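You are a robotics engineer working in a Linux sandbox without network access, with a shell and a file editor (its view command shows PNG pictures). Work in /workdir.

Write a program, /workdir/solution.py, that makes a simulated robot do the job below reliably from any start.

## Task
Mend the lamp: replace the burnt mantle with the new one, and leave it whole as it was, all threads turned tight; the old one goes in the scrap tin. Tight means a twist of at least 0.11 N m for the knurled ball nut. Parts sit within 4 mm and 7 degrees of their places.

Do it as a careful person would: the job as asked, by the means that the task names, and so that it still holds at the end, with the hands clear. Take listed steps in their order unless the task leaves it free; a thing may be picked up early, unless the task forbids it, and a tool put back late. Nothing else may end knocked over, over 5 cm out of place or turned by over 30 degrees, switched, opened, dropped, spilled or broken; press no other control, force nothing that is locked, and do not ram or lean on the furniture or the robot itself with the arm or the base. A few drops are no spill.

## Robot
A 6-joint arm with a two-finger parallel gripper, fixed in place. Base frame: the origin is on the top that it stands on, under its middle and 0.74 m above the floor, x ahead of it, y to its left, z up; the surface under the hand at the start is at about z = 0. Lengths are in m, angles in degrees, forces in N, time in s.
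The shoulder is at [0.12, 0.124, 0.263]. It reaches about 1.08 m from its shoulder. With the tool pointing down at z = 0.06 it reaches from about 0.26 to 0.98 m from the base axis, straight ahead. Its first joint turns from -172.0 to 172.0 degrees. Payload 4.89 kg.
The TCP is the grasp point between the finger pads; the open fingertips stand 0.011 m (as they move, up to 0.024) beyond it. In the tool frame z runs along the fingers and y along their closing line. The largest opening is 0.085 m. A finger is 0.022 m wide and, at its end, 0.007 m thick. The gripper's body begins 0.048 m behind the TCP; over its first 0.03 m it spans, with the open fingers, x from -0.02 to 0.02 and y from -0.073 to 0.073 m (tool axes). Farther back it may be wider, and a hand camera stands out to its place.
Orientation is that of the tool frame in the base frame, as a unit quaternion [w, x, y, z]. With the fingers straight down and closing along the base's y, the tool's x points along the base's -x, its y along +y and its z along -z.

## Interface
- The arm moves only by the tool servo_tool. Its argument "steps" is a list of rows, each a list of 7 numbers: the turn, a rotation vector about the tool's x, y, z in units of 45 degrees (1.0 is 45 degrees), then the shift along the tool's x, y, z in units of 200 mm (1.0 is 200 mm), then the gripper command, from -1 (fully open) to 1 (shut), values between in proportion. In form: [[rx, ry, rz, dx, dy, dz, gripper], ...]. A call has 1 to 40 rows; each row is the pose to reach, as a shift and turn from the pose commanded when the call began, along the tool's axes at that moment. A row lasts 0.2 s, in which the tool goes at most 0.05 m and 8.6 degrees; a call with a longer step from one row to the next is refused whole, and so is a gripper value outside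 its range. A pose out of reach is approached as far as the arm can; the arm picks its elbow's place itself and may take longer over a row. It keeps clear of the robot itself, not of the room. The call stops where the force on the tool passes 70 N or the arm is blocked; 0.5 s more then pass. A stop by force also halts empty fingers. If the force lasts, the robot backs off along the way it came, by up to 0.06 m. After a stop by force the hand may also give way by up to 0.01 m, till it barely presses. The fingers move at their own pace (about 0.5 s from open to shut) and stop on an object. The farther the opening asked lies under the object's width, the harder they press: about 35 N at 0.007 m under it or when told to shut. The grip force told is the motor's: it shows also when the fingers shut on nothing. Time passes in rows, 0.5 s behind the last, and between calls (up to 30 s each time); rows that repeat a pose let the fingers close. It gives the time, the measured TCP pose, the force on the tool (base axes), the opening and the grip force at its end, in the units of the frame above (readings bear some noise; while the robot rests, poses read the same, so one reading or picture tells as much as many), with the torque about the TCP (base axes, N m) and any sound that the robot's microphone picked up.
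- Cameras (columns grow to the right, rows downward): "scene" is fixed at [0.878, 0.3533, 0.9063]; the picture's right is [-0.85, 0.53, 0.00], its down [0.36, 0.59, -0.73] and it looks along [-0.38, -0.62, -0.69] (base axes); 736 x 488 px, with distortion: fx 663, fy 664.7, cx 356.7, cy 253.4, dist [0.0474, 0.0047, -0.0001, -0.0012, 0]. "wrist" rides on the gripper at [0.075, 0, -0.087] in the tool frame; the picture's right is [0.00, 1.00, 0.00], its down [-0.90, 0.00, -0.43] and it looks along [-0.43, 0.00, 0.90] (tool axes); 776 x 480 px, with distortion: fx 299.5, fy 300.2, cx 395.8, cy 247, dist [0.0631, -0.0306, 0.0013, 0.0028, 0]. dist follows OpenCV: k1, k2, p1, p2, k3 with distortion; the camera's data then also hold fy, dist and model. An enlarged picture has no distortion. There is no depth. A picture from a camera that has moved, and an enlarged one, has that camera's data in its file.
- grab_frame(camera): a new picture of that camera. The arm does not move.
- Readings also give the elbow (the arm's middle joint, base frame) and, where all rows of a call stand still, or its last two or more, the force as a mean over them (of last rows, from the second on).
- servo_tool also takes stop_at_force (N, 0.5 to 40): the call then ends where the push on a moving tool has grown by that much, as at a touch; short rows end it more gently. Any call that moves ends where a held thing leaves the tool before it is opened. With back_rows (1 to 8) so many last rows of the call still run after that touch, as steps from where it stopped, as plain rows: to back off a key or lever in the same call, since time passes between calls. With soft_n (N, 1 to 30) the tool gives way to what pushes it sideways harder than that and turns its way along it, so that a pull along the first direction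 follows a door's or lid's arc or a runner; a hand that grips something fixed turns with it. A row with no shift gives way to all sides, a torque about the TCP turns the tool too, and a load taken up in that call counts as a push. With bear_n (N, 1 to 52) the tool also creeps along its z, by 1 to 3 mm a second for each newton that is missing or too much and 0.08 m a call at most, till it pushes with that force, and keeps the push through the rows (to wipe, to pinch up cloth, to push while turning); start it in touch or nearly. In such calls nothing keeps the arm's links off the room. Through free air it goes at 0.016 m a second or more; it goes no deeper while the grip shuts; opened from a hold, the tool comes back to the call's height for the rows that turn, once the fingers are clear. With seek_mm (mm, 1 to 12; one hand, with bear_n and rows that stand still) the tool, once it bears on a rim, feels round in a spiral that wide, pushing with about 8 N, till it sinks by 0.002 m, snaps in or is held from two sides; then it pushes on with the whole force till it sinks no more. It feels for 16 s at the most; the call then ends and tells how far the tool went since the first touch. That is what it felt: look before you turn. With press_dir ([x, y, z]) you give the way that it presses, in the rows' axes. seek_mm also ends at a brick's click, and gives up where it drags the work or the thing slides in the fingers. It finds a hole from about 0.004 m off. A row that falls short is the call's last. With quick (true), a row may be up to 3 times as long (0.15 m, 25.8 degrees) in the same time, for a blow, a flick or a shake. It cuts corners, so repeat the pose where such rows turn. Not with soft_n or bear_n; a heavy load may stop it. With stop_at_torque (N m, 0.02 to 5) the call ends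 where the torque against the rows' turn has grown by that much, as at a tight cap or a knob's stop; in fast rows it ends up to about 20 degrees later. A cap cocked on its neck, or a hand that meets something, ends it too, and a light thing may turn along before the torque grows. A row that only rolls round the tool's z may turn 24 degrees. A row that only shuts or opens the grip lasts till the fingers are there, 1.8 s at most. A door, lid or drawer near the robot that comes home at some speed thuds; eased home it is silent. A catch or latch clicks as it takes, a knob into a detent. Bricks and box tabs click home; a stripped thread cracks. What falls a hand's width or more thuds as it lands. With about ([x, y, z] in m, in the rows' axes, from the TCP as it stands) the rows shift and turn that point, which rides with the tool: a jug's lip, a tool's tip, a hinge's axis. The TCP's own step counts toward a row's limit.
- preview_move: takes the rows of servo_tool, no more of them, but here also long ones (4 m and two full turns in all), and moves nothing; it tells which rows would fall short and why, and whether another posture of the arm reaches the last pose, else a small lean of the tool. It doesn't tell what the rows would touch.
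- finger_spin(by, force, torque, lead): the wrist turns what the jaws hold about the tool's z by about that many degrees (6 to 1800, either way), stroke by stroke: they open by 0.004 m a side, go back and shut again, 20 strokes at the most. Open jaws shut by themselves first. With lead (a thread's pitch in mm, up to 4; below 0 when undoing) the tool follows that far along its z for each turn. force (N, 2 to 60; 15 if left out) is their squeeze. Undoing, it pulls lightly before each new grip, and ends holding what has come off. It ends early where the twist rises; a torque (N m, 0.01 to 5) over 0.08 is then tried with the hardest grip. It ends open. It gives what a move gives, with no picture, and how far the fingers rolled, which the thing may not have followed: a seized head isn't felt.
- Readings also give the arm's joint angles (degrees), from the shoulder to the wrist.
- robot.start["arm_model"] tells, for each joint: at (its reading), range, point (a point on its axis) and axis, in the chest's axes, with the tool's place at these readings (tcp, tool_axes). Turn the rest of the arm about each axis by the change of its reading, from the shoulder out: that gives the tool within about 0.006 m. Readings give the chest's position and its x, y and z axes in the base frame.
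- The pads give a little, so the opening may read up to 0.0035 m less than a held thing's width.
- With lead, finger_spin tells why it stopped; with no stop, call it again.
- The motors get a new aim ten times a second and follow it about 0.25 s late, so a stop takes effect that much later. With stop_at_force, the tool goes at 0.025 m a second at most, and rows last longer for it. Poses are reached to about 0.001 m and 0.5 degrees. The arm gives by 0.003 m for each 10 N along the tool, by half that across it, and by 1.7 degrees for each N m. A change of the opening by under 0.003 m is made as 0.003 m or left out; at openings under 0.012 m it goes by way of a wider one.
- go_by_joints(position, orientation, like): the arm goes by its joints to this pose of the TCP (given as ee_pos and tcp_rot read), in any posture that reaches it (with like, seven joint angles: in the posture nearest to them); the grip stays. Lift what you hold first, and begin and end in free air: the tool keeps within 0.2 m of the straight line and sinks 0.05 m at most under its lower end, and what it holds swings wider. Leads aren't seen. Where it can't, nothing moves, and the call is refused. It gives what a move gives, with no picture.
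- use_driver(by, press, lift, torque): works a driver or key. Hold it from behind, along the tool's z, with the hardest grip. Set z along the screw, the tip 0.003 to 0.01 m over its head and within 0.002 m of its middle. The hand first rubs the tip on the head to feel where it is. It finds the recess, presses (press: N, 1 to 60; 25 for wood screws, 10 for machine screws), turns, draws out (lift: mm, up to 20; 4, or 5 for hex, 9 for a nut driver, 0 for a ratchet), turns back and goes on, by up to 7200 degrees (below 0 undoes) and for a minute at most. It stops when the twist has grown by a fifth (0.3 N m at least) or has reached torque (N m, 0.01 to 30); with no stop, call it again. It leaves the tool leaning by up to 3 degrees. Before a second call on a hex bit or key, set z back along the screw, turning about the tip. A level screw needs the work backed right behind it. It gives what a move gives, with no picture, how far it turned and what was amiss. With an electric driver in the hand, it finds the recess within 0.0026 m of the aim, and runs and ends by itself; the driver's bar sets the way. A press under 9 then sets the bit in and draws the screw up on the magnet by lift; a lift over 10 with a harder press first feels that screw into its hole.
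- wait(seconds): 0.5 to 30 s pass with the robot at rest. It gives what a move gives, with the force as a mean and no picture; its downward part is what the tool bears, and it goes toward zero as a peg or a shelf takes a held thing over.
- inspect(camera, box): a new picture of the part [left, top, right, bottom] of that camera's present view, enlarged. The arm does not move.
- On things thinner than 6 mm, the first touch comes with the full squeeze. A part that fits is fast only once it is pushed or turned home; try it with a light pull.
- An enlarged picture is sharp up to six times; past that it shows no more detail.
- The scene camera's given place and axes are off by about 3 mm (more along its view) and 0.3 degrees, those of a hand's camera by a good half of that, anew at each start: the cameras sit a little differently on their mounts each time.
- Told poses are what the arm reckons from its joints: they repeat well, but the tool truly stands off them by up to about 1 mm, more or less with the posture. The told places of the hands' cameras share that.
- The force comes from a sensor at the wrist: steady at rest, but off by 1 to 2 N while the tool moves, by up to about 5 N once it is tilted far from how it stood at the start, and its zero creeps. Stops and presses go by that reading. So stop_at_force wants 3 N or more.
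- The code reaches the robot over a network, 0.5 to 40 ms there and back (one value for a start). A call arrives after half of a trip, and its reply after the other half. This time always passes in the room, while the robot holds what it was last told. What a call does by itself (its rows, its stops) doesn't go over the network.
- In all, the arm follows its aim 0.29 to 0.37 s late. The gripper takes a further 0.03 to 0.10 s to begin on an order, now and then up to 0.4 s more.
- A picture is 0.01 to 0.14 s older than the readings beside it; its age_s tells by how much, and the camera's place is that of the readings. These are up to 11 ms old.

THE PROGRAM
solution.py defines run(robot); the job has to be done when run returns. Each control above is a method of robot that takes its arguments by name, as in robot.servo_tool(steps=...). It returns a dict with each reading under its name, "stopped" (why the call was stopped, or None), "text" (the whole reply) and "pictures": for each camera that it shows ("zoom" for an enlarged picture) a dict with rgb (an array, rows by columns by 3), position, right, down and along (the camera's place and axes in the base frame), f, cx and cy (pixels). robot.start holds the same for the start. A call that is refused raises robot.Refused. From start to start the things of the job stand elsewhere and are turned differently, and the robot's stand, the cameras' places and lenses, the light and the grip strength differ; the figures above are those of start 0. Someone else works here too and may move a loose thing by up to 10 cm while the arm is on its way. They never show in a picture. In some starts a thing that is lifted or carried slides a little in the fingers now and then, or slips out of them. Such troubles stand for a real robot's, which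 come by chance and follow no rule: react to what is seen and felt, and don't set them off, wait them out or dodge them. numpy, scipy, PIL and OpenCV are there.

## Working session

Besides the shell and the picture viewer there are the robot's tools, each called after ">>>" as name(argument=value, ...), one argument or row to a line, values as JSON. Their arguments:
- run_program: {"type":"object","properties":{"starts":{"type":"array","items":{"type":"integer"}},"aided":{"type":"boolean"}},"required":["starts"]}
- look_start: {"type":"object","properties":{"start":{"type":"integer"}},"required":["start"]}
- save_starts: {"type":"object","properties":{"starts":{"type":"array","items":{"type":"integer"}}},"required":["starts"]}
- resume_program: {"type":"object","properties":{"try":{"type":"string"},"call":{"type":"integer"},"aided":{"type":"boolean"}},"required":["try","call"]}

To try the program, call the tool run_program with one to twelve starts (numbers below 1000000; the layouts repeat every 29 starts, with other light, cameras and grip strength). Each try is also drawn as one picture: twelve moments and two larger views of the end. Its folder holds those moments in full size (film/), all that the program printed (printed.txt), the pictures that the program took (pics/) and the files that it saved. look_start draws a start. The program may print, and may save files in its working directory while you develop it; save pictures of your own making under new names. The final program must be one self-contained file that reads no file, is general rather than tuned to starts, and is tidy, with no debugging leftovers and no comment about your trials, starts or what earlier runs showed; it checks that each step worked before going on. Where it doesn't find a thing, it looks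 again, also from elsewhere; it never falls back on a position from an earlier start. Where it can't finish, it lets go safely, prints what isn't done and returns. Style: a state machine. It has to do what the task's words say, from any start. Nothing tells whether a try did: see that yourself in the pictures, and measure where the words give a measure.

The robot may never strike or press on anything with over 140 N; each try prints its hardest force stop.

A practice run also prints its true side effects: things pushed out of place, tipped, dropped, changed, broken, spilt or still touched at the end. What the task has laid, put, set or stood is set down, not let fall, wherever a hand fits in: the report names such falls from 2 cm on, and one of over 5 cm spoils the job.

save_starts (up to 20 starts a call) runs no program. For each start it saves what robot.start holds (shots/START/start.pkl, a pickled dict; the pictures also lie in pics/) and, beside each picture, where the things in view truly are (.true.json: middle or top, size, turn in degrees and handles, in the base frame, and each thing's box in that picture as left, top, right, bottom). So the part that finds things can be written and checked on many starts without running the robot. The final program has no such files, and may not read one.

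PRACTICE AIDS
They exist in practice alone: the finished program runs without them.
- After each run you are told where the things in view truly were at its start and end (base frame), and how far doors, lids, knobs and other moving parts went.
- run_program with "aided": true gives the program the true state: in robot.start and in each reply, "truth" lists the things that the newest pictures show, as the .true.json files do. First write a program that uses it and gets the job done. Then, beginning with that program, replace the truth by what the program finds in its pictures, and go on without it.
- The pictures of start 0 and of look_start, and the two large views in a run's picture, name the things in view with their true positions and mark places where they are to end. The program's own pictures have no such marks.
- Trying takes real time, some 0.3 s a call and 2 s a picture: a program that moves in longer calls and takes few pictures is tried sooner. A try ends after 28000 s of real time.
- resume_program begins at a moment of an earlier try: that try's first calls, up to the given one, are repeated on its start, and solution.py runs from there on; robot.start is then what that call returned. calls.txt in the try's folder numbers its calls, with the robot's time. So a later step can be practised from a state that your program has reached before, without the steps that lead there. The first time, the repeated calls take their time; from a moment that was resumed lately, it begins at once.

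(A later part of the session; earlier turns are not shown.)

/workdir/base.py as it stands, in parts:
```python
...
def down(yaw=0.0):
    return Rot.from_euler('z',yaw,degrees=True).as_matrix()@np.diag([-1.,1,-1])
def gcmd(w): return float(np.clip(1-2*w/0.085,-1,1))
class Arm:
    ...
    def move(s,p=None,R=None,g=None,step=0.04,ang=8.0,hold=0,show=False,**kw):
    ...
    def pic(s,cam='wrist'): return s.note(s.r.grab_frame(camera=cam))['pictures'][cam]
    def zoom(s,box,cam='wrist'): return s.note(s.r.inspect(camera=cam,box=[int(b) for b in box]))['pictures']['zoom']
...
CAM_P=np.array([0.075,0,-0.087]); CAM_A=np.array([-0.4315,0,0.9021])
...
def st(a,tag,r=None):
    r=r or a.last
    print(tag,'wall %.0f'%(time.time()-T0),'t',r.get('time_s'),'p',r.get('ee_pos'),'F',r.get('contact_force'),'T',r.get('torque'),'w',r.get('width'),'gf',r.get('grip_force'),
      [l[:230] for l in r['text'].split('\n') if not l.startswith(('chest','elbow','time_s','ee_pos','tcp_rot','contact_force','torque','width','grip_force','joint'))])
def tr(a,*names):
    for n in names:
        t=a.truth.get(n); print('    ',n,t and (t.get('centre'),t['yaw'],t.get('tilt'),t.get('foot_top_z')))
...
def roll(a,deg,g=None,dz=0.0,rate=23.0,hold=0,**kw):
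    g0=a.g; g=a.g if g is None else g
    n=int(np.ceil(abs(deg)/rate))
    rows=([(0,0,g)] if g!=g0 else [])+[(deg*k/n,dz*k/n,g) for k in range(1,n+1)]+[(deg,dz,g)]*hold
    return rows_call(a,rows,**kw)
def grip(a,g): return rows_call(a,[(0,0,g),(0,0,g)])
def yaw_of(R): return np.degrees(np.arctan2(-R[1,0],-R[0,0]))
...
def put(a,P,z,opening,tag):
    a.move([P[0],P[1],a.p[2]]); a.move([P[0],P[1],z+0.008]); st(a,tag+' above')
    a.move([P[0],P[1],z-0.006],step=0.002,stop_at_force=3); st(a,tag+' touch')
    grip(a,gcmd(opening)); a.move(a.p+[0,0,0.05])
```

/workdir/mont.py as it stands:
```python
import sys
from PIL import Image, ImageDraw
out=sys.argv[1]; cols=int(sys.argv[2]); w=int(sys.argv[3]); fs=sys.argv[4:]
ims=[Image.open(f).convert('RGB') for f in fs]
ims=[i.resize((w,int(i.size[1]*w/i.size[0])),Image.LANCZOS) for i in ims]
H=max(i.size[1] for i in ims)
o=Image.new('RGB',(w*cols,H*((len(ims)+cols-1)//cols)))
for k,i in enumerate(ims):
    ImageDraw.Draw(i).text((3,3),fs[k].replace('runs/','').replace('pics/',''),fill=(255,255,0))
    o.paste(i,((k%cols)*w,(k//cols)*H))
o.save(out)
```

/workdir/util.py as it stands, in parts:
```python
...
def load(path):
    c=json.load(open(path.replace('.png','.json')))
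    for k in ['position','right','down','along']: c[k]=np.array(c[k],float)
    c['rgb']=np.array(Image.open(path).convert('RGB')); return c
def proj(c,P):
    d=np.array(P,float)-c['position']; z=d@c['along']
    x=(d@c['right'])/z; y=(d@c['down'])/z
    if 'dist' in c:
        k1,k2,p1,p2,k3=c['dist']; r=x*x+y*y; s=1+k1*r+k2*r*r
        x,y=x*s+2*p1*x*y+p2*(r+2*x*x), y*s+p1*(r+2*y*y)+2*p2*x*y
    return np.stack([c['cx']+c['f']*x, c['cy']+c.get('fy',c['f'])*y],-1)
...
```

```bash
cd /workdir; cut -c1-330 runs/007_start0/printed.txt
```

```text
   snap 28.7 s
   snap 39.4 s
wound wall 74 t 6.5 p [0.5676, -0.3014, 0.2995] F [-0.2, -0.3, 0.0] T [0.05, -0.03, 0.01] w 0.034 gf 0.1 []
[-43.9, 14.5, 0.0, 95.2, 109.6, 89.8, 160.1]
stroke 0 wall 89 t 11.7 p [0.5682, -0.3008, 0.258] F [-0.4, 0.1, 0.2] T [0.0, -0.03, -0.01] w 0.0224 gf 34.9 []
[-43.8, 16.6, 0.0, 99.1, 115.9, 89.9, -159.9] [0.0, 0.848, -0.529, 0.001]
     knurled ball nut ([0.568, -0.301, 0.242], 152.0, 0, [0.232, 0.253])
     camp lamp base ([0.568, -0.301, 0.118], -167.0, 0, [0.0, 0.236])
stroke 1 wall 120 t 19.5 p [0.5682, -0.301, 0.2591] F [-0.6, 0.1, -0.2] T [0.01, -0.05, -0.02] w 0.0228 gf 34.8 []
[-43.7, 16.6, 0.0, 99.0, 115.7, 90.0, -159.9] [0.0, 0.849, -0.528, 0.001]
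     knurled ball nut ([0.568, -0.301, 0.243], 112.0, 0, [0.233, 0.254])
     camp lamp base ([0.568, -0.301, 0.118], -167.0, 0, [0.0, 0.236])
stroke 2 wall 147 t 27.3 p [0.5681, -0.3007, 0.2597] F [-0.5, -0.3, 0.1] T [0.01, -0.08, -0.01] w 0.0228 gf 34.9 []
[-43.8, 16.6, 0.0, 98.8, 115.3, 89.9, -159.9] [-0.002, 0.849, -0.529, -0.001]
     knurled ball nut ([0.568, -0.301, 0.244], 72.0, 0, [0.234, 0.255])
     camp lamp base ([0.568, -0.301, 0.118], -167.0, 0, [0.0, 0.236])
stroke 3 wall 175 t 35.1 p [0.5681, -0.3006, 0.2612] F [-0.4, -0.1, -0.2] T [0.01, -0.04, -0.02] w 0.0228 gf 34.2 []
[-43.8, 16.6, 0.0, 98.6, 115.0, 89.9, -159.8] [-0.001, 0.848, -0.53, -0.002]
     knurled ball nut ([0.568, -0.301, 0.245], 32.0, 0, [0.235, 0.256])
     camp lamp base ([0.568, -0.301, 0.118], -167.0, 0, [0.0, 0.236])
stroke 4 wall 204 t 43.0 p [0.5681, -0.3006, 0.2618] F [-0.5, -0.5, 0.2] T [0.06, -0.03, -0.02] w 0.0228 gf 35.1 []
[-43.8, 16.4, 0.0, 98.8, 115.2, 89.8, -159.8] [-0.002, 0.848, -0.53, 0.0]
     knurled ball nut ([0.568, -0.301, 0.246], -7.0, 0, [0.235, 0.256])
     camp lamp base ([0.568, -0.301, 0.118], -167.0, 0, [0.0, 0.236])
pull wall 222 t 44.3 p [0.5681, -0.3006, 0.2618] F [-0.1, -0.1, 0.0] T [0.04, 0.0, 0.0] w 0.0228 gf 34.6 ["stopped in row 3: the force on the tool changed by as much as was asked; the commanded pose now lies on the row's line, as far along as the tool got"]
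     knurled ball nut ([0.568, -0.301, 0.246], -8.0, 0, [0.235, 0.256])
     camp lamp base ([0.568, -0.301, 0.118], -167.0, 0, [0.0, 0.236])
stroke 5 wall 249 t 53.0 p [0.5678, -0.301, 0.2623] F [1.0, 2.1, -0.4] T [0.06, -0.09, 0.0] w 0.0228 gf 34.9 []
[-43.8, 16.4, 0.0, 98.6, 115.0, 90.0, -160.4] [0.0, 0.851, -0.526, -0.001]
     knurled ball nut ([0.568, -0.301, 0.247], -47.0, 0, [0.236, 0.257])
     camp lamp base ([0.568, -0.301, 0.118], -167.0, 0, [0.0, 0.236])
pull wall 269 t 55.1 p [0.5677, -0.3011, 0.2664] F [-0.2, -0.3, -1.1] T [0.05, -0.03, 0.01] w 0.0228 gf 35.0 ['mean force: [-0.24, -0.22, -1.28]']
     knurled ball nut ([0.568, -0.301, 0.251], -48.0, 0, [0.24, 0.261])
     camp lamp base ([0.568, -0.301, 0.118], -167.0, 0, [0.0, 0.236])
nut lifted wall 286 t 56.7 p [0.5678, -0.3012, 0.2969] F [-0.2, 0.0, -1.1] T [0.0, -0.03, -0.01] w 0.0228 gf 34.8 ['mean force: [-0.1, -0.04, -0.82]']
[-43.8, 14.6, 0.0, 95.6, 110.2, 90.0, -44.1]
   snap 26.3 s
nut above wall 325 t 63.7 p [0.419, -0.0807, 0.0339] F [-0.6, 0.1, -0.1] T [-0.04, -0.07, 0.02] w 0.0228 gf 34.4 []
nut touch wall 327 t 65.5 p [0.4188, -0.0808, 0.0262] F [-0.1, -0.4, -0.3] T [0.07, -0.03, 0.0] w 0.0228 gf 35.0 ["stopped in row 7: the force on the tool changed by as much as was asked; the commanded pose now lies on the row's line, as far along as the tool got"]
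   snap 25.0 s
     knurled ball nut ([0.418, -0.081, 0.011], -164.0, 0, [0.0, 0.021])
   snap 28.2 s
   snap 32.6 s
cover grip wall 427 t 77.1 p [0.5678, -0.3017, 0.2466] F [0.0, -0.9, 0.6] T [0.1, -0.03, 0.01] w 0.0241 gf 34.6 ['mean force: [0.07, -0.67, 0.42]']
cover lifted wall 430 t 79.2 p [0.5677, -0.3015, 0.2871] F [-0.5, -0.3, -1.1] T [0.04, -0.06, 0.0] w 0.0241 gf 35.2 ['mean force: [-0.57, -0.03, -0.96]']
   snap 32.2 s
     rain cover ([0.568, -0.301, 0.263], -167.0, 0, [0.254, 0.271])
     lamp hood ([0.568, -0.301, 0.198], -167.0, 0, [0.181, 0.214])
cover above wall 467 t 83.9 p [0.4502, 0.0196, 0.0401] F [-0.3, -0.1, 0.1] T [0.03, -0.05, 0.01] w 0.0241 gf 35.1 []
cover touch wall 469 t 85.8 p [0.4508, 0.0194, 0.0327] F [0.1, -0.6, 0.7] T [0.08, -0.05, 0.01] w 0.0241 gf 35.0 ["stopped in row 7: the force on the tool changed by as much as was asked; the commanded pose now lies on the row's line, as far along as the tool got"]
   snap 25.4 s
     rain cover ([0.451, 0.019, 0.008], -167.0, 0, [0.0, 0.017])
   snap 26.6 s
   snap 23.0 s
hood grip wall 564 t 98.0 p [0.5681, -0.3001, 0.2227] F [-0.2, -0.3, 0.1] T [0.05, -0.05, 0.02] w 0.0535 gf 34.4 ['mean force: [-0.11, -0.4, 0.46]']
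hood lifted wall 567 t 100.5 p [0.5678, -0.2999, 0.3028] F [0.3, 0.1, -1.9] T [-0.02, 0.05, 0.0] w 0.0535 gf 34.1 ['mean force: [-0.09, -0.01, -1.69]']
   snap 24.2 s
     lamp hood ([0.568, -0.3, 0.277], -167.0, 0, [0.261, 0.294])
     glass globe ([0.568, -0.301, 0.143], -167.0, 0, [0.098, 0.188])
hood above wall 599 t 105.0 p [0.5996, -0.0001, 0.048] F [-0.1, -0.1, -0.8] T [0.01, 0.0, 0.02] w 0.0535 gf 34.5 []
hood touch wall 602 t 106.7 p [0.5999, 0.0005, 0.0419] F [0.0, -0.3, 0.6] T [0.01, -0.01, 0.01] w 0.0535 gf 34.5 ["stopped in row 6: the force on the tool changed by as much as was asked; the commanded pose now lies on the row's line, as far along as the tool got"]
   snap 24.1 s
     lamp hood ([0.6, 0.0, 0.017], -167.0, 0, [0.0, 0.033])
   snap 21.9 s
   snap 28.3 s
globe down wall 690 t 119.2 p [0.5688, -0.2528, 0.1953] F [-1.3, -0.1, 0.6] T [-0.02, -0.04, -0.05] w 0.0251 gf 0.1 ["stopped in row 7: the force on the tool changed by as much as was asked; the commanded pose now lies on the row's line, as far along as the tool got"]
globe grip wall 708 t 120.8 p [0.5697, -0.2551, 0.2002] F [-1.2, -5.2, 9.6] T [0.12, 0.01, -0.03] w 0.0043 gf 32.0 ['mean force: [-1.22, -4.22, 7.94]']
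globe lifted wall 710 t 122.9 p [0.5694, -0.2521, 0.216] F [-0.1, 0.0, -1.8] T [0.09, -0.02, 0.0] w 0.004 gf 31.3 ['mean force: [-0.14, 0.07, -1.88]']
     glass globe ([0.569, -0.3, 0.165], -165.0, 1, [0.118, 0.211])
globe high wall 725 t 125.4 p [0.5691, -0.2517, 0.3561] F [-0.1, -0.2, -2.1] T [0.1, -0.01, -0.01] w 0.004 gf 31.3 ['mean force: [-0.09, -0.03, -1.75]']
     glass globe ([0.569, -0.3, 0.305], -165.0, 1, [0.258, 0.351])
globe above wall 748 t 129.4 p [0.6999, -0.09, 0.1025] F [-0.1, 0.1, -1.3] T [0.06, -0.02, 0.01] w 0.004 gf 31.6 []
globe touch wall 749 t 130.9 p [0.7002, -0.0899, 0.0972] F [0.1, -0.1, -1.3] T [0.08, 0.02, 0.0] w 0.004 gf 31.5 ["stopped in row 5: the force on the tool changed by as much as was asked; the commanded pose now lies on the row's line, as far along as the tool got"]
   snap 36.2 s
     glass globe ([0.7, -0.138, 0.045], -166.0, 0, [0.0, 0.09])
   snap 25.5 s
     camp lamp base ([0.568, -0.3, 0.118], -167.0, 0, [0.0, 0.236])
     white mantle ([0.592, -0.294, 0.139], -168.0, 0, [0.116, 0.161])
     new mantle ([0.458, -0.194, 0.023], 85.0, 0, [0.0, 0.045])
     glass globe ([0.7, -0.138, 0.045], -166.0, 0, [0.0, 0.09])
     lamp hood ([0.6, 0.0, 0.017], -167.0, 0, [0.0, 0.033])
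     rain cover ([0.451, 0.019, 0.008], -167.0, 0, [0.0, 0.017])
     knurled ball nut ([0.418, -0.081, 0.011], -164.0, 0, [0.0, 0.021])
     mantle scrap (None, -180.0, None, None)
     scrap tin ([0.769, -0.292, 0.011], -180.0, 0, [0.0, 0.022])
     burnt mantle ([0.545, -0.306, 0.139], -166.0, 0, [0.116, 0.161])
```

```bash
cd /workdir/runs/007_start0/pics; ls *.png | tr '\n' ' '; python3 ../../../mont.py /tmp/m.png 3 620 $(ls *_zoom.png | head -18)
```

```text
000_scene.png 000_wrist.png 002_wrist.png 003_zoom.png 005_wrist.png 006_zoom.png 012_wrist.png 016_wrist.png 020_wrist.png 024_wrist.png 028_wrist.png 030_wrist.png 035_wrist.png 038_wrist.png 042_wrist.png 043_zoom.png 052_wrist.png 053_zoom.png 057_wrist.png 058_zoom.png 060_wrist.png 061_zoom.png 066_wrist.png 067_zoom.png 075_wrist.png 076_zoom.png 080_wrist.png 081_zoom.png 083_wrist.png 084_zoom.png 089_wrist.png 090_zoom.png 099_wrist.png 100_zoom.png 103_wrist.png 104_zoom.png 107_wrist.png 108_zoom.png 111_scene.png 114_wrist.png 116_wrist.png 125_wrist.png 126_zoom.png 129_wrist.png 130_zoom.png 
```

View /tmp/m.png

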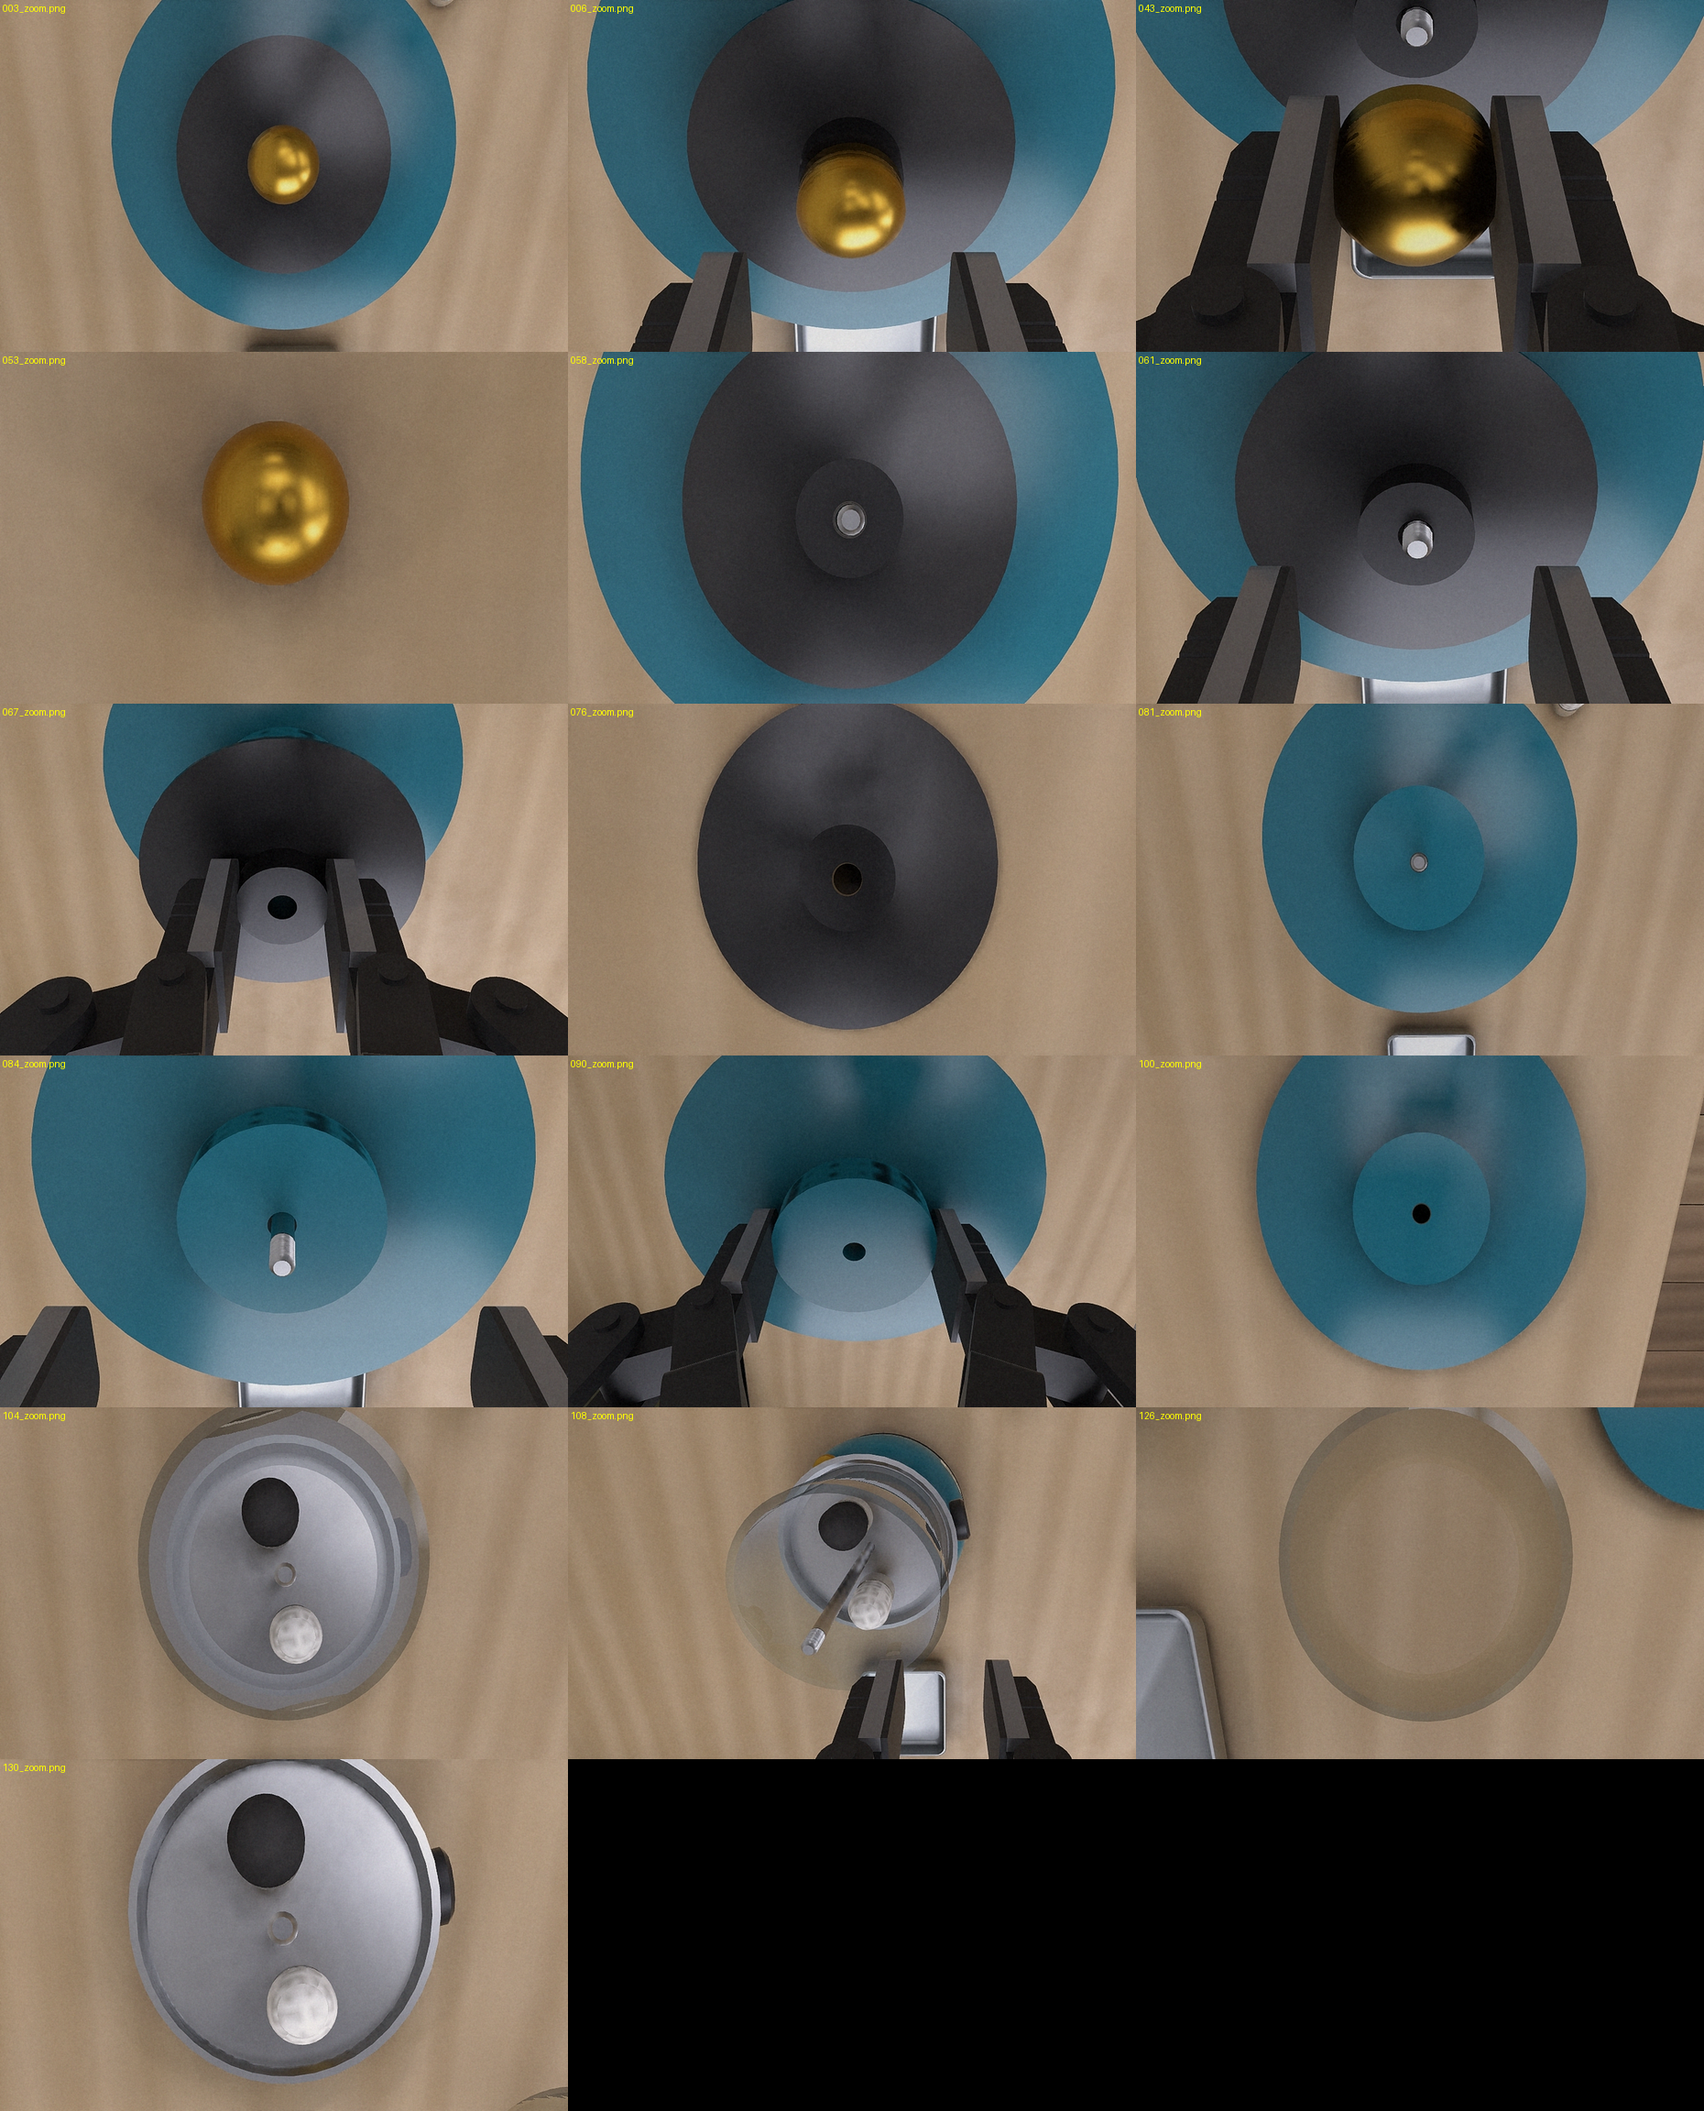

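```bash
cd /workdir; python3 -c "
from util import *
import pickle
from scipy.spatial.transform import Rotation as Rot
outs=[]
for i in [0,2,6,13,7,17]:
    d=pickle.load(open(f'shots/{i}/start.pkl','rb')); c=d['pictures']['scene']; p=np.array(d['ee_pos']); q=d['tcp_rot']; R=Rot.from_quat(q[1:]+q[:1]).as_matrix()
    if i==7: continue
    s=2000
    x,z=np.meshgrid(np.arange(-0.13,0.13,1/s),np.arange(-0.22,0.03,1/s))
    P=p+x[...,None]*R[:,0]+z[...,None]*R[:,2]
    uv=proj(c,P).astype(np.float32); im=cv2.remap(c['rgb'],uv[...,0],uv[...,1],cv2.INTER_CUBIC)
    im=(255*(im/255.)**0.6).astype(np.uint8)
    for k in range(-12,13,4):
        X=int((k/100+0.13)*s); cv2.line(im,(X,0),(X,999),(255,255,0),1); cv2.putText(im,str(k*10),(X+2,12),0,0.4,(255,0,0),1)
    for k in range(-20,3,4):
        Y=int((k/100+0.22)*s); cv2.line(im,(0,Y),(999,Y),(255,255,0),1); cv2.putText(im,str(k*10),(2,Y-2),0,0.4,(255,0,0),1)
    outs.append(im); print(i,R.T@(c['position']-p))
Image.fromarray(np.hstack(outs[:3])).save('/tmp/m.png')
"
```

```text
0 [-0.40400629  0.40229379 -0.44990629]
2 [-0.5682      1.23782152 -0.19047602]
6 [-0.0746  1.0961 -0.2092]
13 [-0.69553601  0.76731046 -0.0339    ]
17 [-0.66753735  0.64580648 -0.56435617]
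```

View /tmp/m.png

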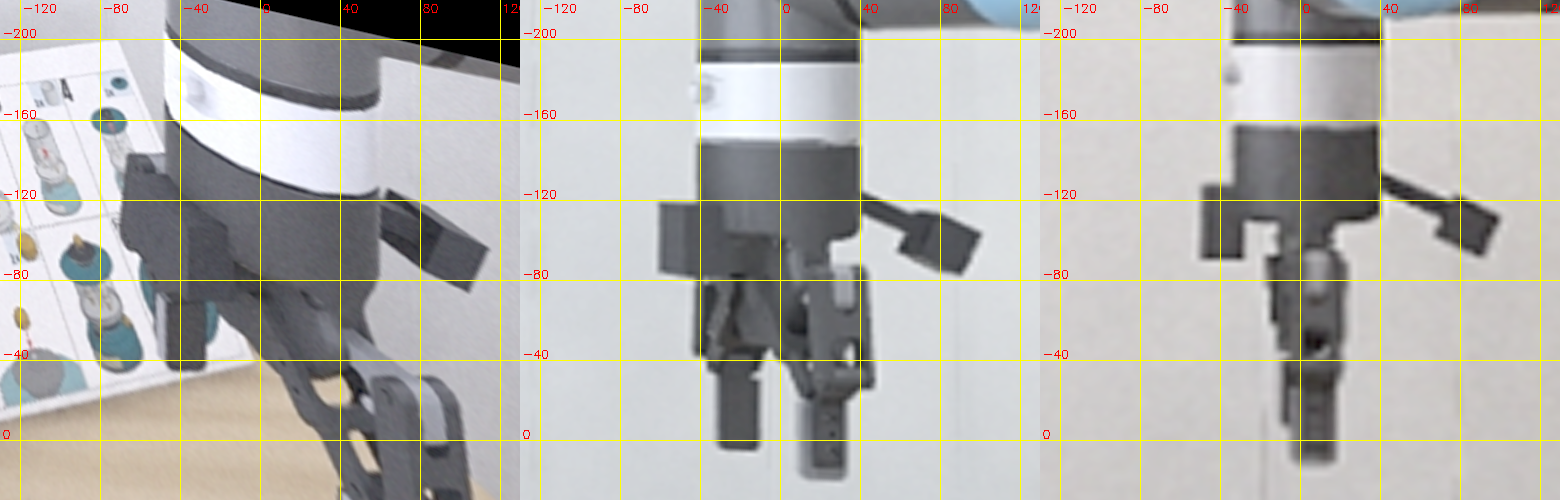

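```bash
cd /workdir; cat >> base.py <<'E'
def tool(h,t=0.0):
    return Rot.from_euler('z',h,degrees=True).as_matrix()@Rot.from_euler('y',-t,degrees=True).as_matrix()@np.diag([-1.,1,-1])
def unit(h): return np.array([np.cos(np.radians(h)),np.sin(np.radians(h)),0])
def Z(z): return np.array([0,0,z])
def snap(a,P,half=60):
    c0=a.r.start['pictures']['wrist'] if 'wrist' in a.r.start.get('pictures',{}) else dict(f=299.5,cx=395.8,cy=247)
    c=dict(position=a.p+a.R@CAM_P,right=a.R[:,1],along=a.R@CAM_A,down=a.R@np.array([-0.9021,0,-0.4315]),f=c0['f'],cx=c0['cx'],cy=c0['cy'])
    u,v=proj(c,P); hw=half*776/480
    t=time.time(); z=a.zoom([max(0,u-hw),max(0,v-half),min(776,u+hw),min(480,v+half)]); print('   snap %.1f s'%(time.time()-t)); return z
def lower(a,z,tag,f=4,step=0.002):
    a.move([a.p[0],a.p[1],z],step=step,stop_at_force=f); st(a,tag)
E
cat > e1.py <<'E'
def run(robot):
    a=Arm(robot)
    L=np.array([0.568,-0.301,0]); N=np.array([0.458,-0.194,0]); TIN=np.array([0.769,-0.292,0]); B=L+0.024*unit(-167)
    P={'nut':np.array([0.42,-0.05,0]),'cover':np.array([0.45,0.04,0]),'hood':np.array([0.60,0.0,0]),'globe':np.array([0.70,-0.14,0])}
    a.move(L+[0,0,0.30],g=gcmd(0.034))
    roll(a,160-a.last['joint angles'][6])
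    a.move(L+[0,0,0.2575],step=0.02)
    for k in range(6):
        r=roll(a,-325,g=1.0,dz=-0.0009)
        if k<5: roll(a,325,g=gcmd(0.034))
    a.move(a.p+[0,0,0.004],step=0.001,stop_at_force=3,hold=2); st(a,'pull')
    a.move(a.p+[0,0,0.03])
    roll(a,yaw_of(a.R)%360); a.move(R=down(0))
    put(a,P['nut'],0.0265,0.04,'nut')
    a.move([a.p[0],a.p[1],0.30]); a.move(L+[0,0,0.28])
    a.move(L+[0,0,0.2465],step=0.02); grip(a,1.0); a.move(a.p+[0,0,0.04],step=0.01)
    put(a,P['cover'],0.0325,0.04,'cover')
    a.move([a.p[0],a.p[1],0.30],g=gcmd(0.07)); a.move(L+[0,0,0.28])
    a.move(L+[0,0,0.2215],step=0.02); grip(a,1.0); a.move(a.p+[0,0,0.08],step=0.015)
    put(a,P['hood'],0.0405,0.07,'hood')
    a.move([a.p[0],a.p[1],0.30],g=gcmd(0.018))
    G=np.array([0,0.049,0]); RG=tool(0,-35)
    a.move(L+G+Z(0.29),RG); snap(a,L+Z(0.17),130)
    a.move(L+G+Z(0.23)); lower(a,0.187,'globe down',step=0.004); grip(a,1.0); st(a,'globe grip')
    a.move(a.p+Z(0.02),step=0.005); a.move(a.p+Z(0.14),step=0.025,hold=3); st(a,'globe high'); a.pic(); tr(a,'glass globe')
    put(a,P['globe']+G,0.089,0.018,'globe')
    a.move([a.p[0],a.p[1],0.30],g=gcmd(0.040)); RM=tool(13,20)
    a.move(B+Z(0.30),RM); a.move(B+Z(0.20)); snap(a,L+Z(0.13),100)
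    lower(a,0.150,'mantle down',step=0.004); grip(a,gcmd(0.020)); st(a,'mantle grip')
    for k in range(3): a.move(a.p+Z(0.002),step=0.001,hold=3); st(a,'mantle pull')
    a.move(a.p+Z(0.04),step=0.01,hold=3); st(a,'mantle out'); snap(a,B+Z(0.14),100); tr(a,'burnt mantle','camp lamp base')
    a.move(a.p+Z(0.10)); put(a,TIN,0.037,0.04,'burnt')
    a.move([a.p[0],a.p[1],0.30]); a.move(N+Z(0.30)); a.move(N+Z(0.08)); snap(a,N+Z(0.02),70)
    lower(a,0.034,'new down',step=0.004); grip(a,gcmd(0.020)); st(a,'new grip')
    a.move(N+Z(0.30)); a.move(B+Z(0.30)); a.move(B+Z(0.19)); snap(a,B+Z(0.14),90); tr(a,'new mantle','camp lamp base')
    a.move(B+Z(0.175)); lower(a,0.145,'new in',f=3); lower(a,0.145,'new in more',f=10,step=0.001)
    grip(a,gcmd(0.04)); a.move(B+Z(0.20)); snap(a,L+Z(0.13),100); tr(a,'new mantle','camp lamp base','burnt mantle')
    a.move(B+Z(0.30),g=gcmd(0.018)); a.move(P['globe']+G+Z(0.30),RG); a.move(P['globe']+G+Z(0.19)); snap(a,P['globe']+Z(0.06),130)
    a.move(P['globe']+G+Z(0.13)); lower(a,0.089,'globe down',step=0.004); grip(a,1.0)
    a.move(a.p+Z(0.26)); a.move(L+G+Z(0.35)); a.move(L+G+Z(0.21),step=0.02); lower(a,0.18,'globe in'); grip(a,gcmd(0.018)); a.move(L+G+Z(0.30))
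    a.move(P['hood']+Z(0.30),down(0),g=gcmd(0.07)); a.move(P['hood']+Z(0.07)); a.move(P['hood']+Z(0.0405),step=0.01); grip(a,1.0)
    a.move(P['hood']+Z(0.30)); a.move(L+Z(0.30)+[-0.0,0,0]); a.move(L+Z(0.28)); lower(a,0.215,'hood in'); grip(a,gcmd(0.07)); a.move(L+Z(0.30)); snap(a,L+Z(0.21),90); tr(a,'lamp hood','glass globe','camp lamp base')
    a.move(P['cover']+Z(0.30),g=gcmd(0.04)); a.move(P['cover']+Z(0.06)); a.move(P['cover']+Z(0.0325),step=0.01); grip(a,1.0)
    a.move(P['cover']+Z(0.29)); a.move(L+Z(0.29)); a.move(L+Z(0.275)); lower(a,0.24,'cover in'); grip(a,gcmd(0.04)); a.move(L+Z(0.30))
    a.move(P['nut']+Z(0.30)); a.move(P['nut']+Z(0.06)); a.move(P['nut']+Z(0.0265),step=0.01); grip(a,1.0)
    a.move(P['nut']+Z(0.29)); a.move(L+Z(0.29)); roll(a,-160-a.last['joint angles'][6]); a.move(L+Z(0.275)); lower(a,0.255,'nut on',f=3,step=0.001)
    snap(a,L+Z(0.24),60); tr(a,'knurled ball nut','rain cover','camp lamp base')
    for k in range(8):
        r=roll(a,320,g=1.0,dz=0.0009,rate=15,stop_at_torque=0.06,hold=2); st(a,'screw %d'%k); print(r['joint angles'])
        if k==0: snap(a,L+Z(0.24),60); tr(a,'knurled ball nut','rain cover','camp lamp base')
        if r['stopped']: break
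        roll(a,-320,g=gcmd(0.034))
    for k in range(12):
        r=roll(a,3,hold=3); st(a,'tighten %d'%k); print(r['joint angles'][6])
        if abs(r['torque'][2])>0.15: break
    grip(a,gcmd(0.04)); a.move(L+Z(0.32)); snap(a,L+Z(0.22),90); tr(a,*a.truth)
E
cat base.py e1.py > solution.py
```

```text
(no output)
```

>>> run_program(
  starts=[0],
  aided=true,
)

```text
start 0: the program ran to its end; ended at 321 s after 151 calls; force stops 0; side effects: none; picture: runs/008_start0/film.png
truly, at the start (base frame, m): camp lamp base middle [0.568, -0.301, 0.118], turned -167.0 degrees; white mantle middle [0.592, -0.295, 0.139], turned -167.0 degrees; new mantle middle [0.458, -0.194, 0.023], turned 85.0 degrees; glass globe middle [0.568, -0.301, 0.143], turned -167.0 degrees; lamp hood middle [0.568, -0.301, 0.198], turned -167.0 degrees; rain cover middle [0.568, -0.301, 0.222], turned -167.0 degrees; knurled ball nut middle [0.568, -0.301, 0.242], turned -167.0 degrees; mantle scrap top [0.769, -0.292, 0.004], turned -180.0 degrees
truly, at the end (base frame, m): camp lamp base middle [0.569, -0.301, 0.118], turned -167.0 degrees; white mantle middle [0.592, -0.296, 0.139], turned -167.0 degrees; glass globe middle [0.568, -0.301, 0.143], turned -173.0 degrees; lamp hood middle [0.569, -0.301, 0.198], turned -167.0 degrees; rain cover middle [0.569, -0.301, 0.222], turned -169.0 degrees; knurled ball nut middle [0.569, -0.301, 0.242], turned 95.0 degrees; burnt mantle middle [0.774, -0.296, 0.027], turned -167.0 degrees; mantle scrap top [0.769, -0.292, 0.004], turned -180.0 degrees; scrap tin middle [0.769, -0.292, 0.011], turned -180.0 degrees
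.03, 0.01] w 0.0224 gf 34.3 ['mean force: [-0.11, 0.01, -0.08]', 'hardest press of base, trunk or arm so far: 81 N', 'stops so far: 2']
[-43.7, 16.5, 0.0, 98.8, 115.5, 90.0, 159.9]
screw 2 wall 624 t 285.6 p [0.5686, -0.3009, 0.2599] F [-0.2, -0.1, 0.3] T [0.03, -0.04, 0.03] w 0.0228 gf 34.3 ['mean force: [0.01, -0.1, 0.19]', 'hardest press of base, trunk or arm so far: 81 N', 'stops so far: 2']
[-43.7, 16.6, 0.0, 98.9, 115.6, 90.1, 159.8]
screw 3 wall 668 t 297.4 p [0.569, -0.3011, 0.2591] F [-0.2, -0.4, 0.2] T [0.03, -0.02, 0.02] w 0.0228 gf 34.7 ['mean force: [-0.4, -0.2, 0.08]', 'hardest press of base, trunk or arm so far: 81 N', 'stops so far: 2']
[-43.7, 16.7, 0.0, 98.9, 115.7, 90.1, 160.0]
screw 4 wall 709 t 309.1 p [0.5688, -0.3011, 0.2586] F [-0.3, -0.3, 0.1] T [0.02, -0.03, 0.01] w 0.0228 gf 34.8 ['mean force: [-0.3, -0.08, 0.08]', 'hardest press of base, trunk or arm so far: 81 N', 'stops so far: 2']
[-43.7, 16.7, 0.0, 98.8, 115.5, 89.9, 159.8]
screw 5 wall 737 t 315.8 p [0.5682, -0.301, 0.2581] F [-0.4, 0.3, 0.1] T [0.0, -0.01, -0.1] w 0.0228 gf 34.3 ['hardest press of base, trunk or arm so far: 81 N', 'stops so far: 2', 'stopped in row 7: the torque grew by the amount asked; the commanded pose is now the measured one']
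[-43.7, 16.6, 0.0, 99.3, 116.2, 90.1, -85.5]
tighten 0 wall 744 t 317.3 p [0.5682, -0.301, 0.2581] F [-0.4, 0.6, -0.2] T [-0.08, -0.04, 0.12] w 0.0228 gf 34.5 ['mean force: [-0.3, 0.44, -0.21]', 'hardest press of base, trunk or arm so far: 81 N', 'stops so far: 2']
-83.2
tighten 1 wall 751 t 318.7 p [0.5682, -0.3009, 0.2581] F [-0.3, 0.5, 0.4] T [-0.08, -0.02, 0.16] w 0.0228 gf 35.2 ['mean force: [-0.28, 0.38, 0.18]', 'hardest press of base, trunk or arm so far: 81 N', 'stops so far: 2']
-80.2
   snap 17.6 s
     camp lamp base ([0.569, -0.301, 0.118], -167.0, 0, [0.0, 0.236])
     white mantle ([0.592, -0.296, 0.139], -167.0, 0, [0.116, 0.161])
     new mantle ([0.545, -0.306, 0.139], 84.0, 0, [0.116, 0.161])
     glass globe ([0.568, -0.301, 0.143], -173.0, 0, [0.098, 0.188])
     lamp hood ([0.569, -0.301, 0.198], -167.0, 0, [0.181, 0.214])
     rain cover ([0.569, -0.301, 0.222], -169.0, 0, [0.214, 0.231])
     knurled ball nut ([0.569, -0.301, 0.242], 95.0, 0, [0.231, 0.252])
     mantle scrap (None, -180.0, None, None)
     scrap tin ([0.769, -0.292, 0.011], -180.0, 0, [0.0, 0.022])
     burnt mantle ([0.774, -0.296, 0.027], -167.0, 0, [0.004, 0.049])
     camp lamp leaflet ([0.23, -0.587, 0.133], -170.0, 0, [0.0, 0.265])
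```

```bash
cd /workdir; cut -c1-200 runs/008_start0/printed.txt | sed 's/the force on the tool changed.*//'
```

```text
pull wall 81 t 53.2 p [0.5681, -0.3008, 0.2664] F [-0.4, -0.1, -0.9] T [0.02, -0.07, 0.0] w 0.0228 gf 34.3 ['mean force: [-0.36, -0.07, -0.93]']
nut above wall 98 t 61.2 p [0.4201, -0.0498, 0.034] F [-0.6, 0.1, -0.4] T [-0.01, -0.07, 0.03] w 0.0228 gf 35.1 []
nut touch wall 100 t 63.1 p [0.4202, -0.0497, 0.0258] F [-0.7, 0.0, 1.5] T [0.06, -0.07, 0.02] w 0.0228 gf 34.8 ["stopped in row 7: 
cover above wall 124 t 78.5 p [0.4501, 0.0401, 0.0408] F [-0.6, -0.1, 0.0] T [0.01, -0.09, 0.03] w 0.0241 gf 35.0 []
cover touch wall 126 t 80.3 p [0.4502, 0.0401, 0.0326] F [-0.5, 0.0, 1.7] T [0.04, 0.05, 0.0] w 0.0241 gf 34.4 ["stopped in row 6: 
hood above wall 160 t 96.2 p [0.6003, -0.0009, 0.0483] F [-0.3, 0.0, -0.8] T [0.0, -0.02, 0.01] w 0.0535 gf 34.3 []
hood touch wall 163 t 98.0 p [0.6004, -0.001, 0.0406] F [-0.1, -0.2, 0.4] T [0.07, 0.0, 0.04] w 0.0535 gf 34.5 ["stopped in row 7: 
   snap 11.0 s
globe down wall 195 t 108.3 p [0.5667, -0.2523, 0.1866] F [-2.5, 0.8, 0.1] T [-0.09, -0.28, 0.01] w 0.0175 gf 0.1 []
globe grip wall 196 t 109.6 p [0.5673, -0.252, 0.1873] F [-0.5, 1.2, 1.7] T [-0.1, -0.33, 0.11] w 0.0069 gf 35.0 ['mean force: [-0.95, 1.06, 1.42]']
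globe high wall 203 t 113.6 p [0.567, -0.2515, 0.3473] F [-2.2, 0.4, -2.2] T [0.03, -0.2, -0.04] w 0.0069 gf 34.6 ['mean force: [-2.52, 0.76, -1.72]']
     glass globe ([0.565, -0.299, 0.305], -173.0, 2, [0.257, 0.353])
globe above wall 219 t 117.7 p [0.6996, -0.0913, 0.0965] F [-2.7, 1.1, -1.6] T [-0.05, -0.29, 0.03] w 0.0069 gf 34.5 []
globe touch wall 224 t 119.6 p [0.6991, -0.0913, 0.0892] F [-2.3, 0.7, 0.4] T [-0.04, -0.23, 0.0] w 0.0069 gf 34.5 ["stopped in row 6: 
   snap 13.2 s
mantle down wall 247 t 130.5 p [0.5445, -0.3072, 0.1497] F [0.7, -0.4, 0.2] T [0.04, 0.1, 0.06] w 0.0399 gf 0.1 []
mantle grip wall 249 t 132.0 p [0.5445, -0.3071, 0.1496] F [0.7, -0.3, 0.3] T [0.03, 0.1, 0.06] w 0.0224 gf 20.7 ['mean force: [0.81, -0.31, 0.27]']
mantle pull wall 251 t 133.9 p [0.5446, -0.307, 0.1516] F [0.8, 0.1, -0.1] T [-0.01, 0.09, 0.04] w 0.0224 gf 20.1 ['mean force: [0.87, -0.17, -0.14]']
mantle pull wall 256 t 135.7 p [0.5447, -0.307, 0.1534] F [0.9, -0.3, -0.4] T [0.04, 0.08, 0.05] w 0.0224 gf 20.1 ['mean force: [0.98, -0.24, -0.42]']
mantle pull wall 257 t 137.6 p [0.5446, -0.307, 0.1553] F [0.9, -0.3, -0.7] T [0.04, 0.07, 0.06] w 0.0224 gf 19.8 ['mean force: [0.97, -0.14, -0.63]']
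mantle out wall 260 t 139.9 p [0.5445, -0.3069, 0.1953] F [1.3, 0.1, -0.9] T [-0.02, 0.1, 0.01] w 0.0224 gf 19.9 ['mean force: [1.01, -0.13, -0.9]']
   snap 9.6 s
     burnt mantle ([0.545, -0.307, 0.184], -167.0, 0, [0.162, 0.207])
     camp lamp base ([0.568, -0.301, 0.118], -167.0, 0, [0.0, 0.236])
burnt above wall 281 t 145.3 p [0.771, -0.2936, 0.0692] F [0.8, -0.5, -0.2] T [0.06, 0.09, 0.06] w 0.0224 gf 20.1 ['the forearm leant on something, up to 56 N', 'stops so far: 1', 'stopped in row 7: t
burnt touch wall 285 t 147.2 p [0.774, -0.2958, 0.0719] F [0.7, -0.1, -0.5] T [0.0, 0.07, 0.03] w 0.0224 gf 20.3 ['the forearm leant on something, up to 82 N', 'hardest press of base, trunk or arm so 
   snap 9.7 s
new down wall 308 t 158.8 p [0.4576, -0.1928, 0.0333] F [0.9, -0.2, 0.3] T [0.02, 0.13, 0.06] w 0.0403 gf 0.0 ['hardest press of base, trunk or arm so far: 81 N', 'stops so far: 2']
new grip wall 312 t 160.3 p [0.4575, -0.1928, 0.0332] F [0.8, -0.1, 0.3] T [0.0, 0.11, 0.06] w 0.0221 gf 20.2 ['mean force: [0.91, -0.17, 0.21]', 'hardest press of base, trunk or arm so far: 81 N', 's
   snap 10.2 s
     new mantle ([0.544, -0.306, 0.178], 84.0, 1, [0.156, 0.201])
     camp lamp base ([0.568, -0.301, 0.118], -167.0, 0, [0.0, 0.236])
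new in wall 334 t 169.6 p [0.5442, -0.3061, 0.1483] F [0.9, -0.3, 0.7] T [0.0, 0.13, 0.06] w 0.0221 gf 20.7 ['hardest press of base, trunk or arm so far: 81 N', 'stops so far: 2', "stopped in row 15: 
new in more wall 342 t 171.1 p [0.5442, -0.3062, 0.1483] F [0.1, 1.3, 8.0] T [0.08, 0.14, 0.05] w 0.0221 gf 20.2 ['hardest press of base, trunk or arm so far: 81 N', 'stops so far: 2']
   snap 14.7 s
     new mantle ([0.544, -0.306, 0.139], 84.0, 0, [0.116, 0.161])
     camp lamp base ([0.568, -0.301, 0.118], -167.0, 0, [0.0, 0.236])
     burnt mantle ([0.774, -0.296, 0.027], -167.0, 0, [0.004, 0.049])
   snap 16.4 s
globe down wall 383 t 183.0 p [0.7, -0.0913, 0.0889] F [-2.7, 0.6, 0.3] T [-0.05, -0.32, 0.0] w 0.0185 gf 0.1 ['hardest press of base, trunk or arm so far: 81 N', 'stops so far: 2']
globe in wall 397 t 193.0 p [0.5683, -0.2523, 0.194] F [-2.5, 0.5, 0.6] T [-0.06, -0.23, 0.02] w 0.0063 gf 34.2 ['hardest press of base, trunk or arm so far: 81 N', 'stops so far: 2', "stopped in row 
hood in wall 421 t 217.0 p [0.5674, -0.3008, 0.2212] F [-0.3, -0.1, 0.7] T [-0.02, -0.1, 0.0] w 0.0535 gf 34.5 ['hardest press of base, trunk or arm so far: 81 N', 'stops so far: 2', "stopped in row 3
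   snap 20.2 s
     lamp hood ([0.569, -0.301, 0.198], -167.0, 0, [0.181, 0.214])
     glass globe ([0.568, -0.301, 0.143], -173.0, 0, [0.098, 0.188])
     camp lamp base ([0.568, -0.301, 0.118], -167.0, 0, [0.0, 0.236])
cover in wall 467 t 234.2 p [0.5676, -0.3006, 0.2657] F [-0.6, -0.1, 0.0] T [0.0, -0.01, 0.01] w 0.0241 gf 34.6 ['hardest press of base, trunk or arm so far: 81 N', 'stops so far: 2', "stopped in row 
nut on wall 489 t 254.1 p [0.5684, -0.3014, 0.2628] F [-0.6, -0.2, 0.6] T [0.03, -0.03, 0.02] w 0.0228 gf 34.6 ['hardest press of base, trunk or arm so far: 81 N', 'stops so far: 2', "stopped in row 1
   snap 20.1 s
     knurled ball nut ([0.568, -0.301, 0.246], -25.0, 0, [0.236, 0.257])
     rain cover ([0.569, -0.301, 0.222], -169.0, 0, [0.214, 0.231])
     camp lamp base ([0.568, -0.301, 0.118], -167.0, 0, [0.0, 0.236])
screw 0 wall 523 t 260.9 p [0.5689, -0.301, 0.2618] F [-0.3, -0.6, 0.5] T [0.05, -0.04, 0.02] w 0.0228 gf 34.9 ['mean force: [-0.19, -0.54, 0.48]', 'hardest press of base, trunk or arm so far: 81 N', 
[-43.7, 16.5, 0.0, 98.7, 115.3, 90.0, 159.8]
   snap 13.5 s
     knurled ball nut ([0.569, -0.301, 0.245], 15.0, 0, [0.235, 0.256])
     rain cover ([0.569, -0.301, 0.222], -169.0, 0, [0.214, 0.231])
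     camp lamp base ([0.569, -0.301, 0.118], -167.0, 0, [0.0, 0.236])
screw 1 wall 577 t 273.5 p [0.5688, -0.301, 0.2611] F [-0.2, -0.2, 0.0] T [0.01, -0.03, 0.01] w 0.0224 gf 34.3 ['mean force: [-0.11, 0.01, -0.08]', 'hardest press of base, trunk or arm so far: 81 N', 
[-43.7, 16.5, 0.0, 98.8, 115.5, 90.0, 159.9]
screw 2 wall 624 t 285.6 p [0.5686, -0.3009, 0.2599] F [-0.2, -0.1, 0.3] T [0.03, -0.04, 0.03] w 0.0228 gf 34.3 ['mean force: [0.01, -0.1, 0.19]', 'hardest press of base, trunk or arm so far: 81 N', '
[-43.7, 16.6, 0.0, 98.9, 115.6, 90.1, 159.8]
screw 3 wall 668 t 297.4 p [0.569, -0.3011, 0.2591] F [-0.2, -0.4, 0.2] T [0.03, -0.02, 0.02] w 0.0228 gf 34.7 ['mean force: [-0.4, -0.2, 0.08]', 'hardest press of base, trunk or arm so far: 81 N', 's
[-43.7, 16.7, 0.0, 98.9, 115.7, 90.1, 160.0]
screw 4 wall 709 t 309.1 p [0.5688, -0.3011, 0.2586] F [-0.3, -0.3, 0.1] T [0.02, -0.03, 0.01] w 0.0228 gf 34.8 ['mean force: [-0.3, -0.08, 0.08]', 'hardest press of base, trunk or arm so far: 81 N', 
[-43.7, 16.7, 0.0, 98.8, 115.5, 89.9, 159.8]
screw 5 wall 737 t 315.8 p [0.5682, -0.301, 0.2581] F [-0.4, 0.3, 0.1] T [0.0, -0.01, -0.1] w 0.0228 gf 34.3 ['hardest press of base, trunk or arm so far: 81 N', 'stops so far: 2', 'stopped in row 7: 
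[-43.7, 16.6, 0.0, 99.3, 116.2, 90.1, -85.5]
tighten 0 wall 744 t 317.3 p [0.5682, -0.301, 0.2581] F [-0.4, 0.6, -0.2] T [-0.08, -0.04, 0.12] w 0.0228 gf 34.5 ['mean force: [-0.3, 0.44, -0.21]', 'hardest press of base, trunk or arm so far: 81 N'
-83.2
tighten 1 wall 751 t 318.7 p [0.5682, -0.3009, 0.2581] F [-0.3, 0.5, 0.4] T [-0.08, -0.02, 0.16] w 0.0228 gf 35.2 ['mean force: [-0.28, 0.38, 0.18]', 'hardest press of base, trunk or arm so far: 81 N'
-80.2
   snap 17.6 s
     camp lamp base ([0.569, -0.301, 0.118], -167.0, 0, [0.0, 0.236])
     white mantle ([0.592, -0.296, 0.139], -167.0, 0, [0.116, 0.161])
     new mantle ([0.545, -0.306, 0.139], 84.0, 0, [0.116, 0.161])
     glass globe ([0.568, -0.301, 0.143], -173.0, 0, [0.098, 0.188])
     lamp hood ([0.569, -0.301, 0.198], -167.0, 0, [0.181, 0.214])
     rain cover ([0.569, -0.301, 0.222], -169.0, 0, [0.214, 0.231])
     knurled ball nut ([0.569, -0.301, 0.242], 95.0, 0, [0.231, 0.252])
     mantle scrap (None, -180.0, None, None)
     scrap tin ([0.769, -0.292, 0.011], -180.0, 0, [0.0, 0.022])
     burnt mantle ([0.774, -0.296, 0.027], -167.0, 0, [0.004, 0.049])
     camp lamp leaflet ([0.23, -0.587, 0.133], -170.0, 0, [0.0, 0.265])
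```

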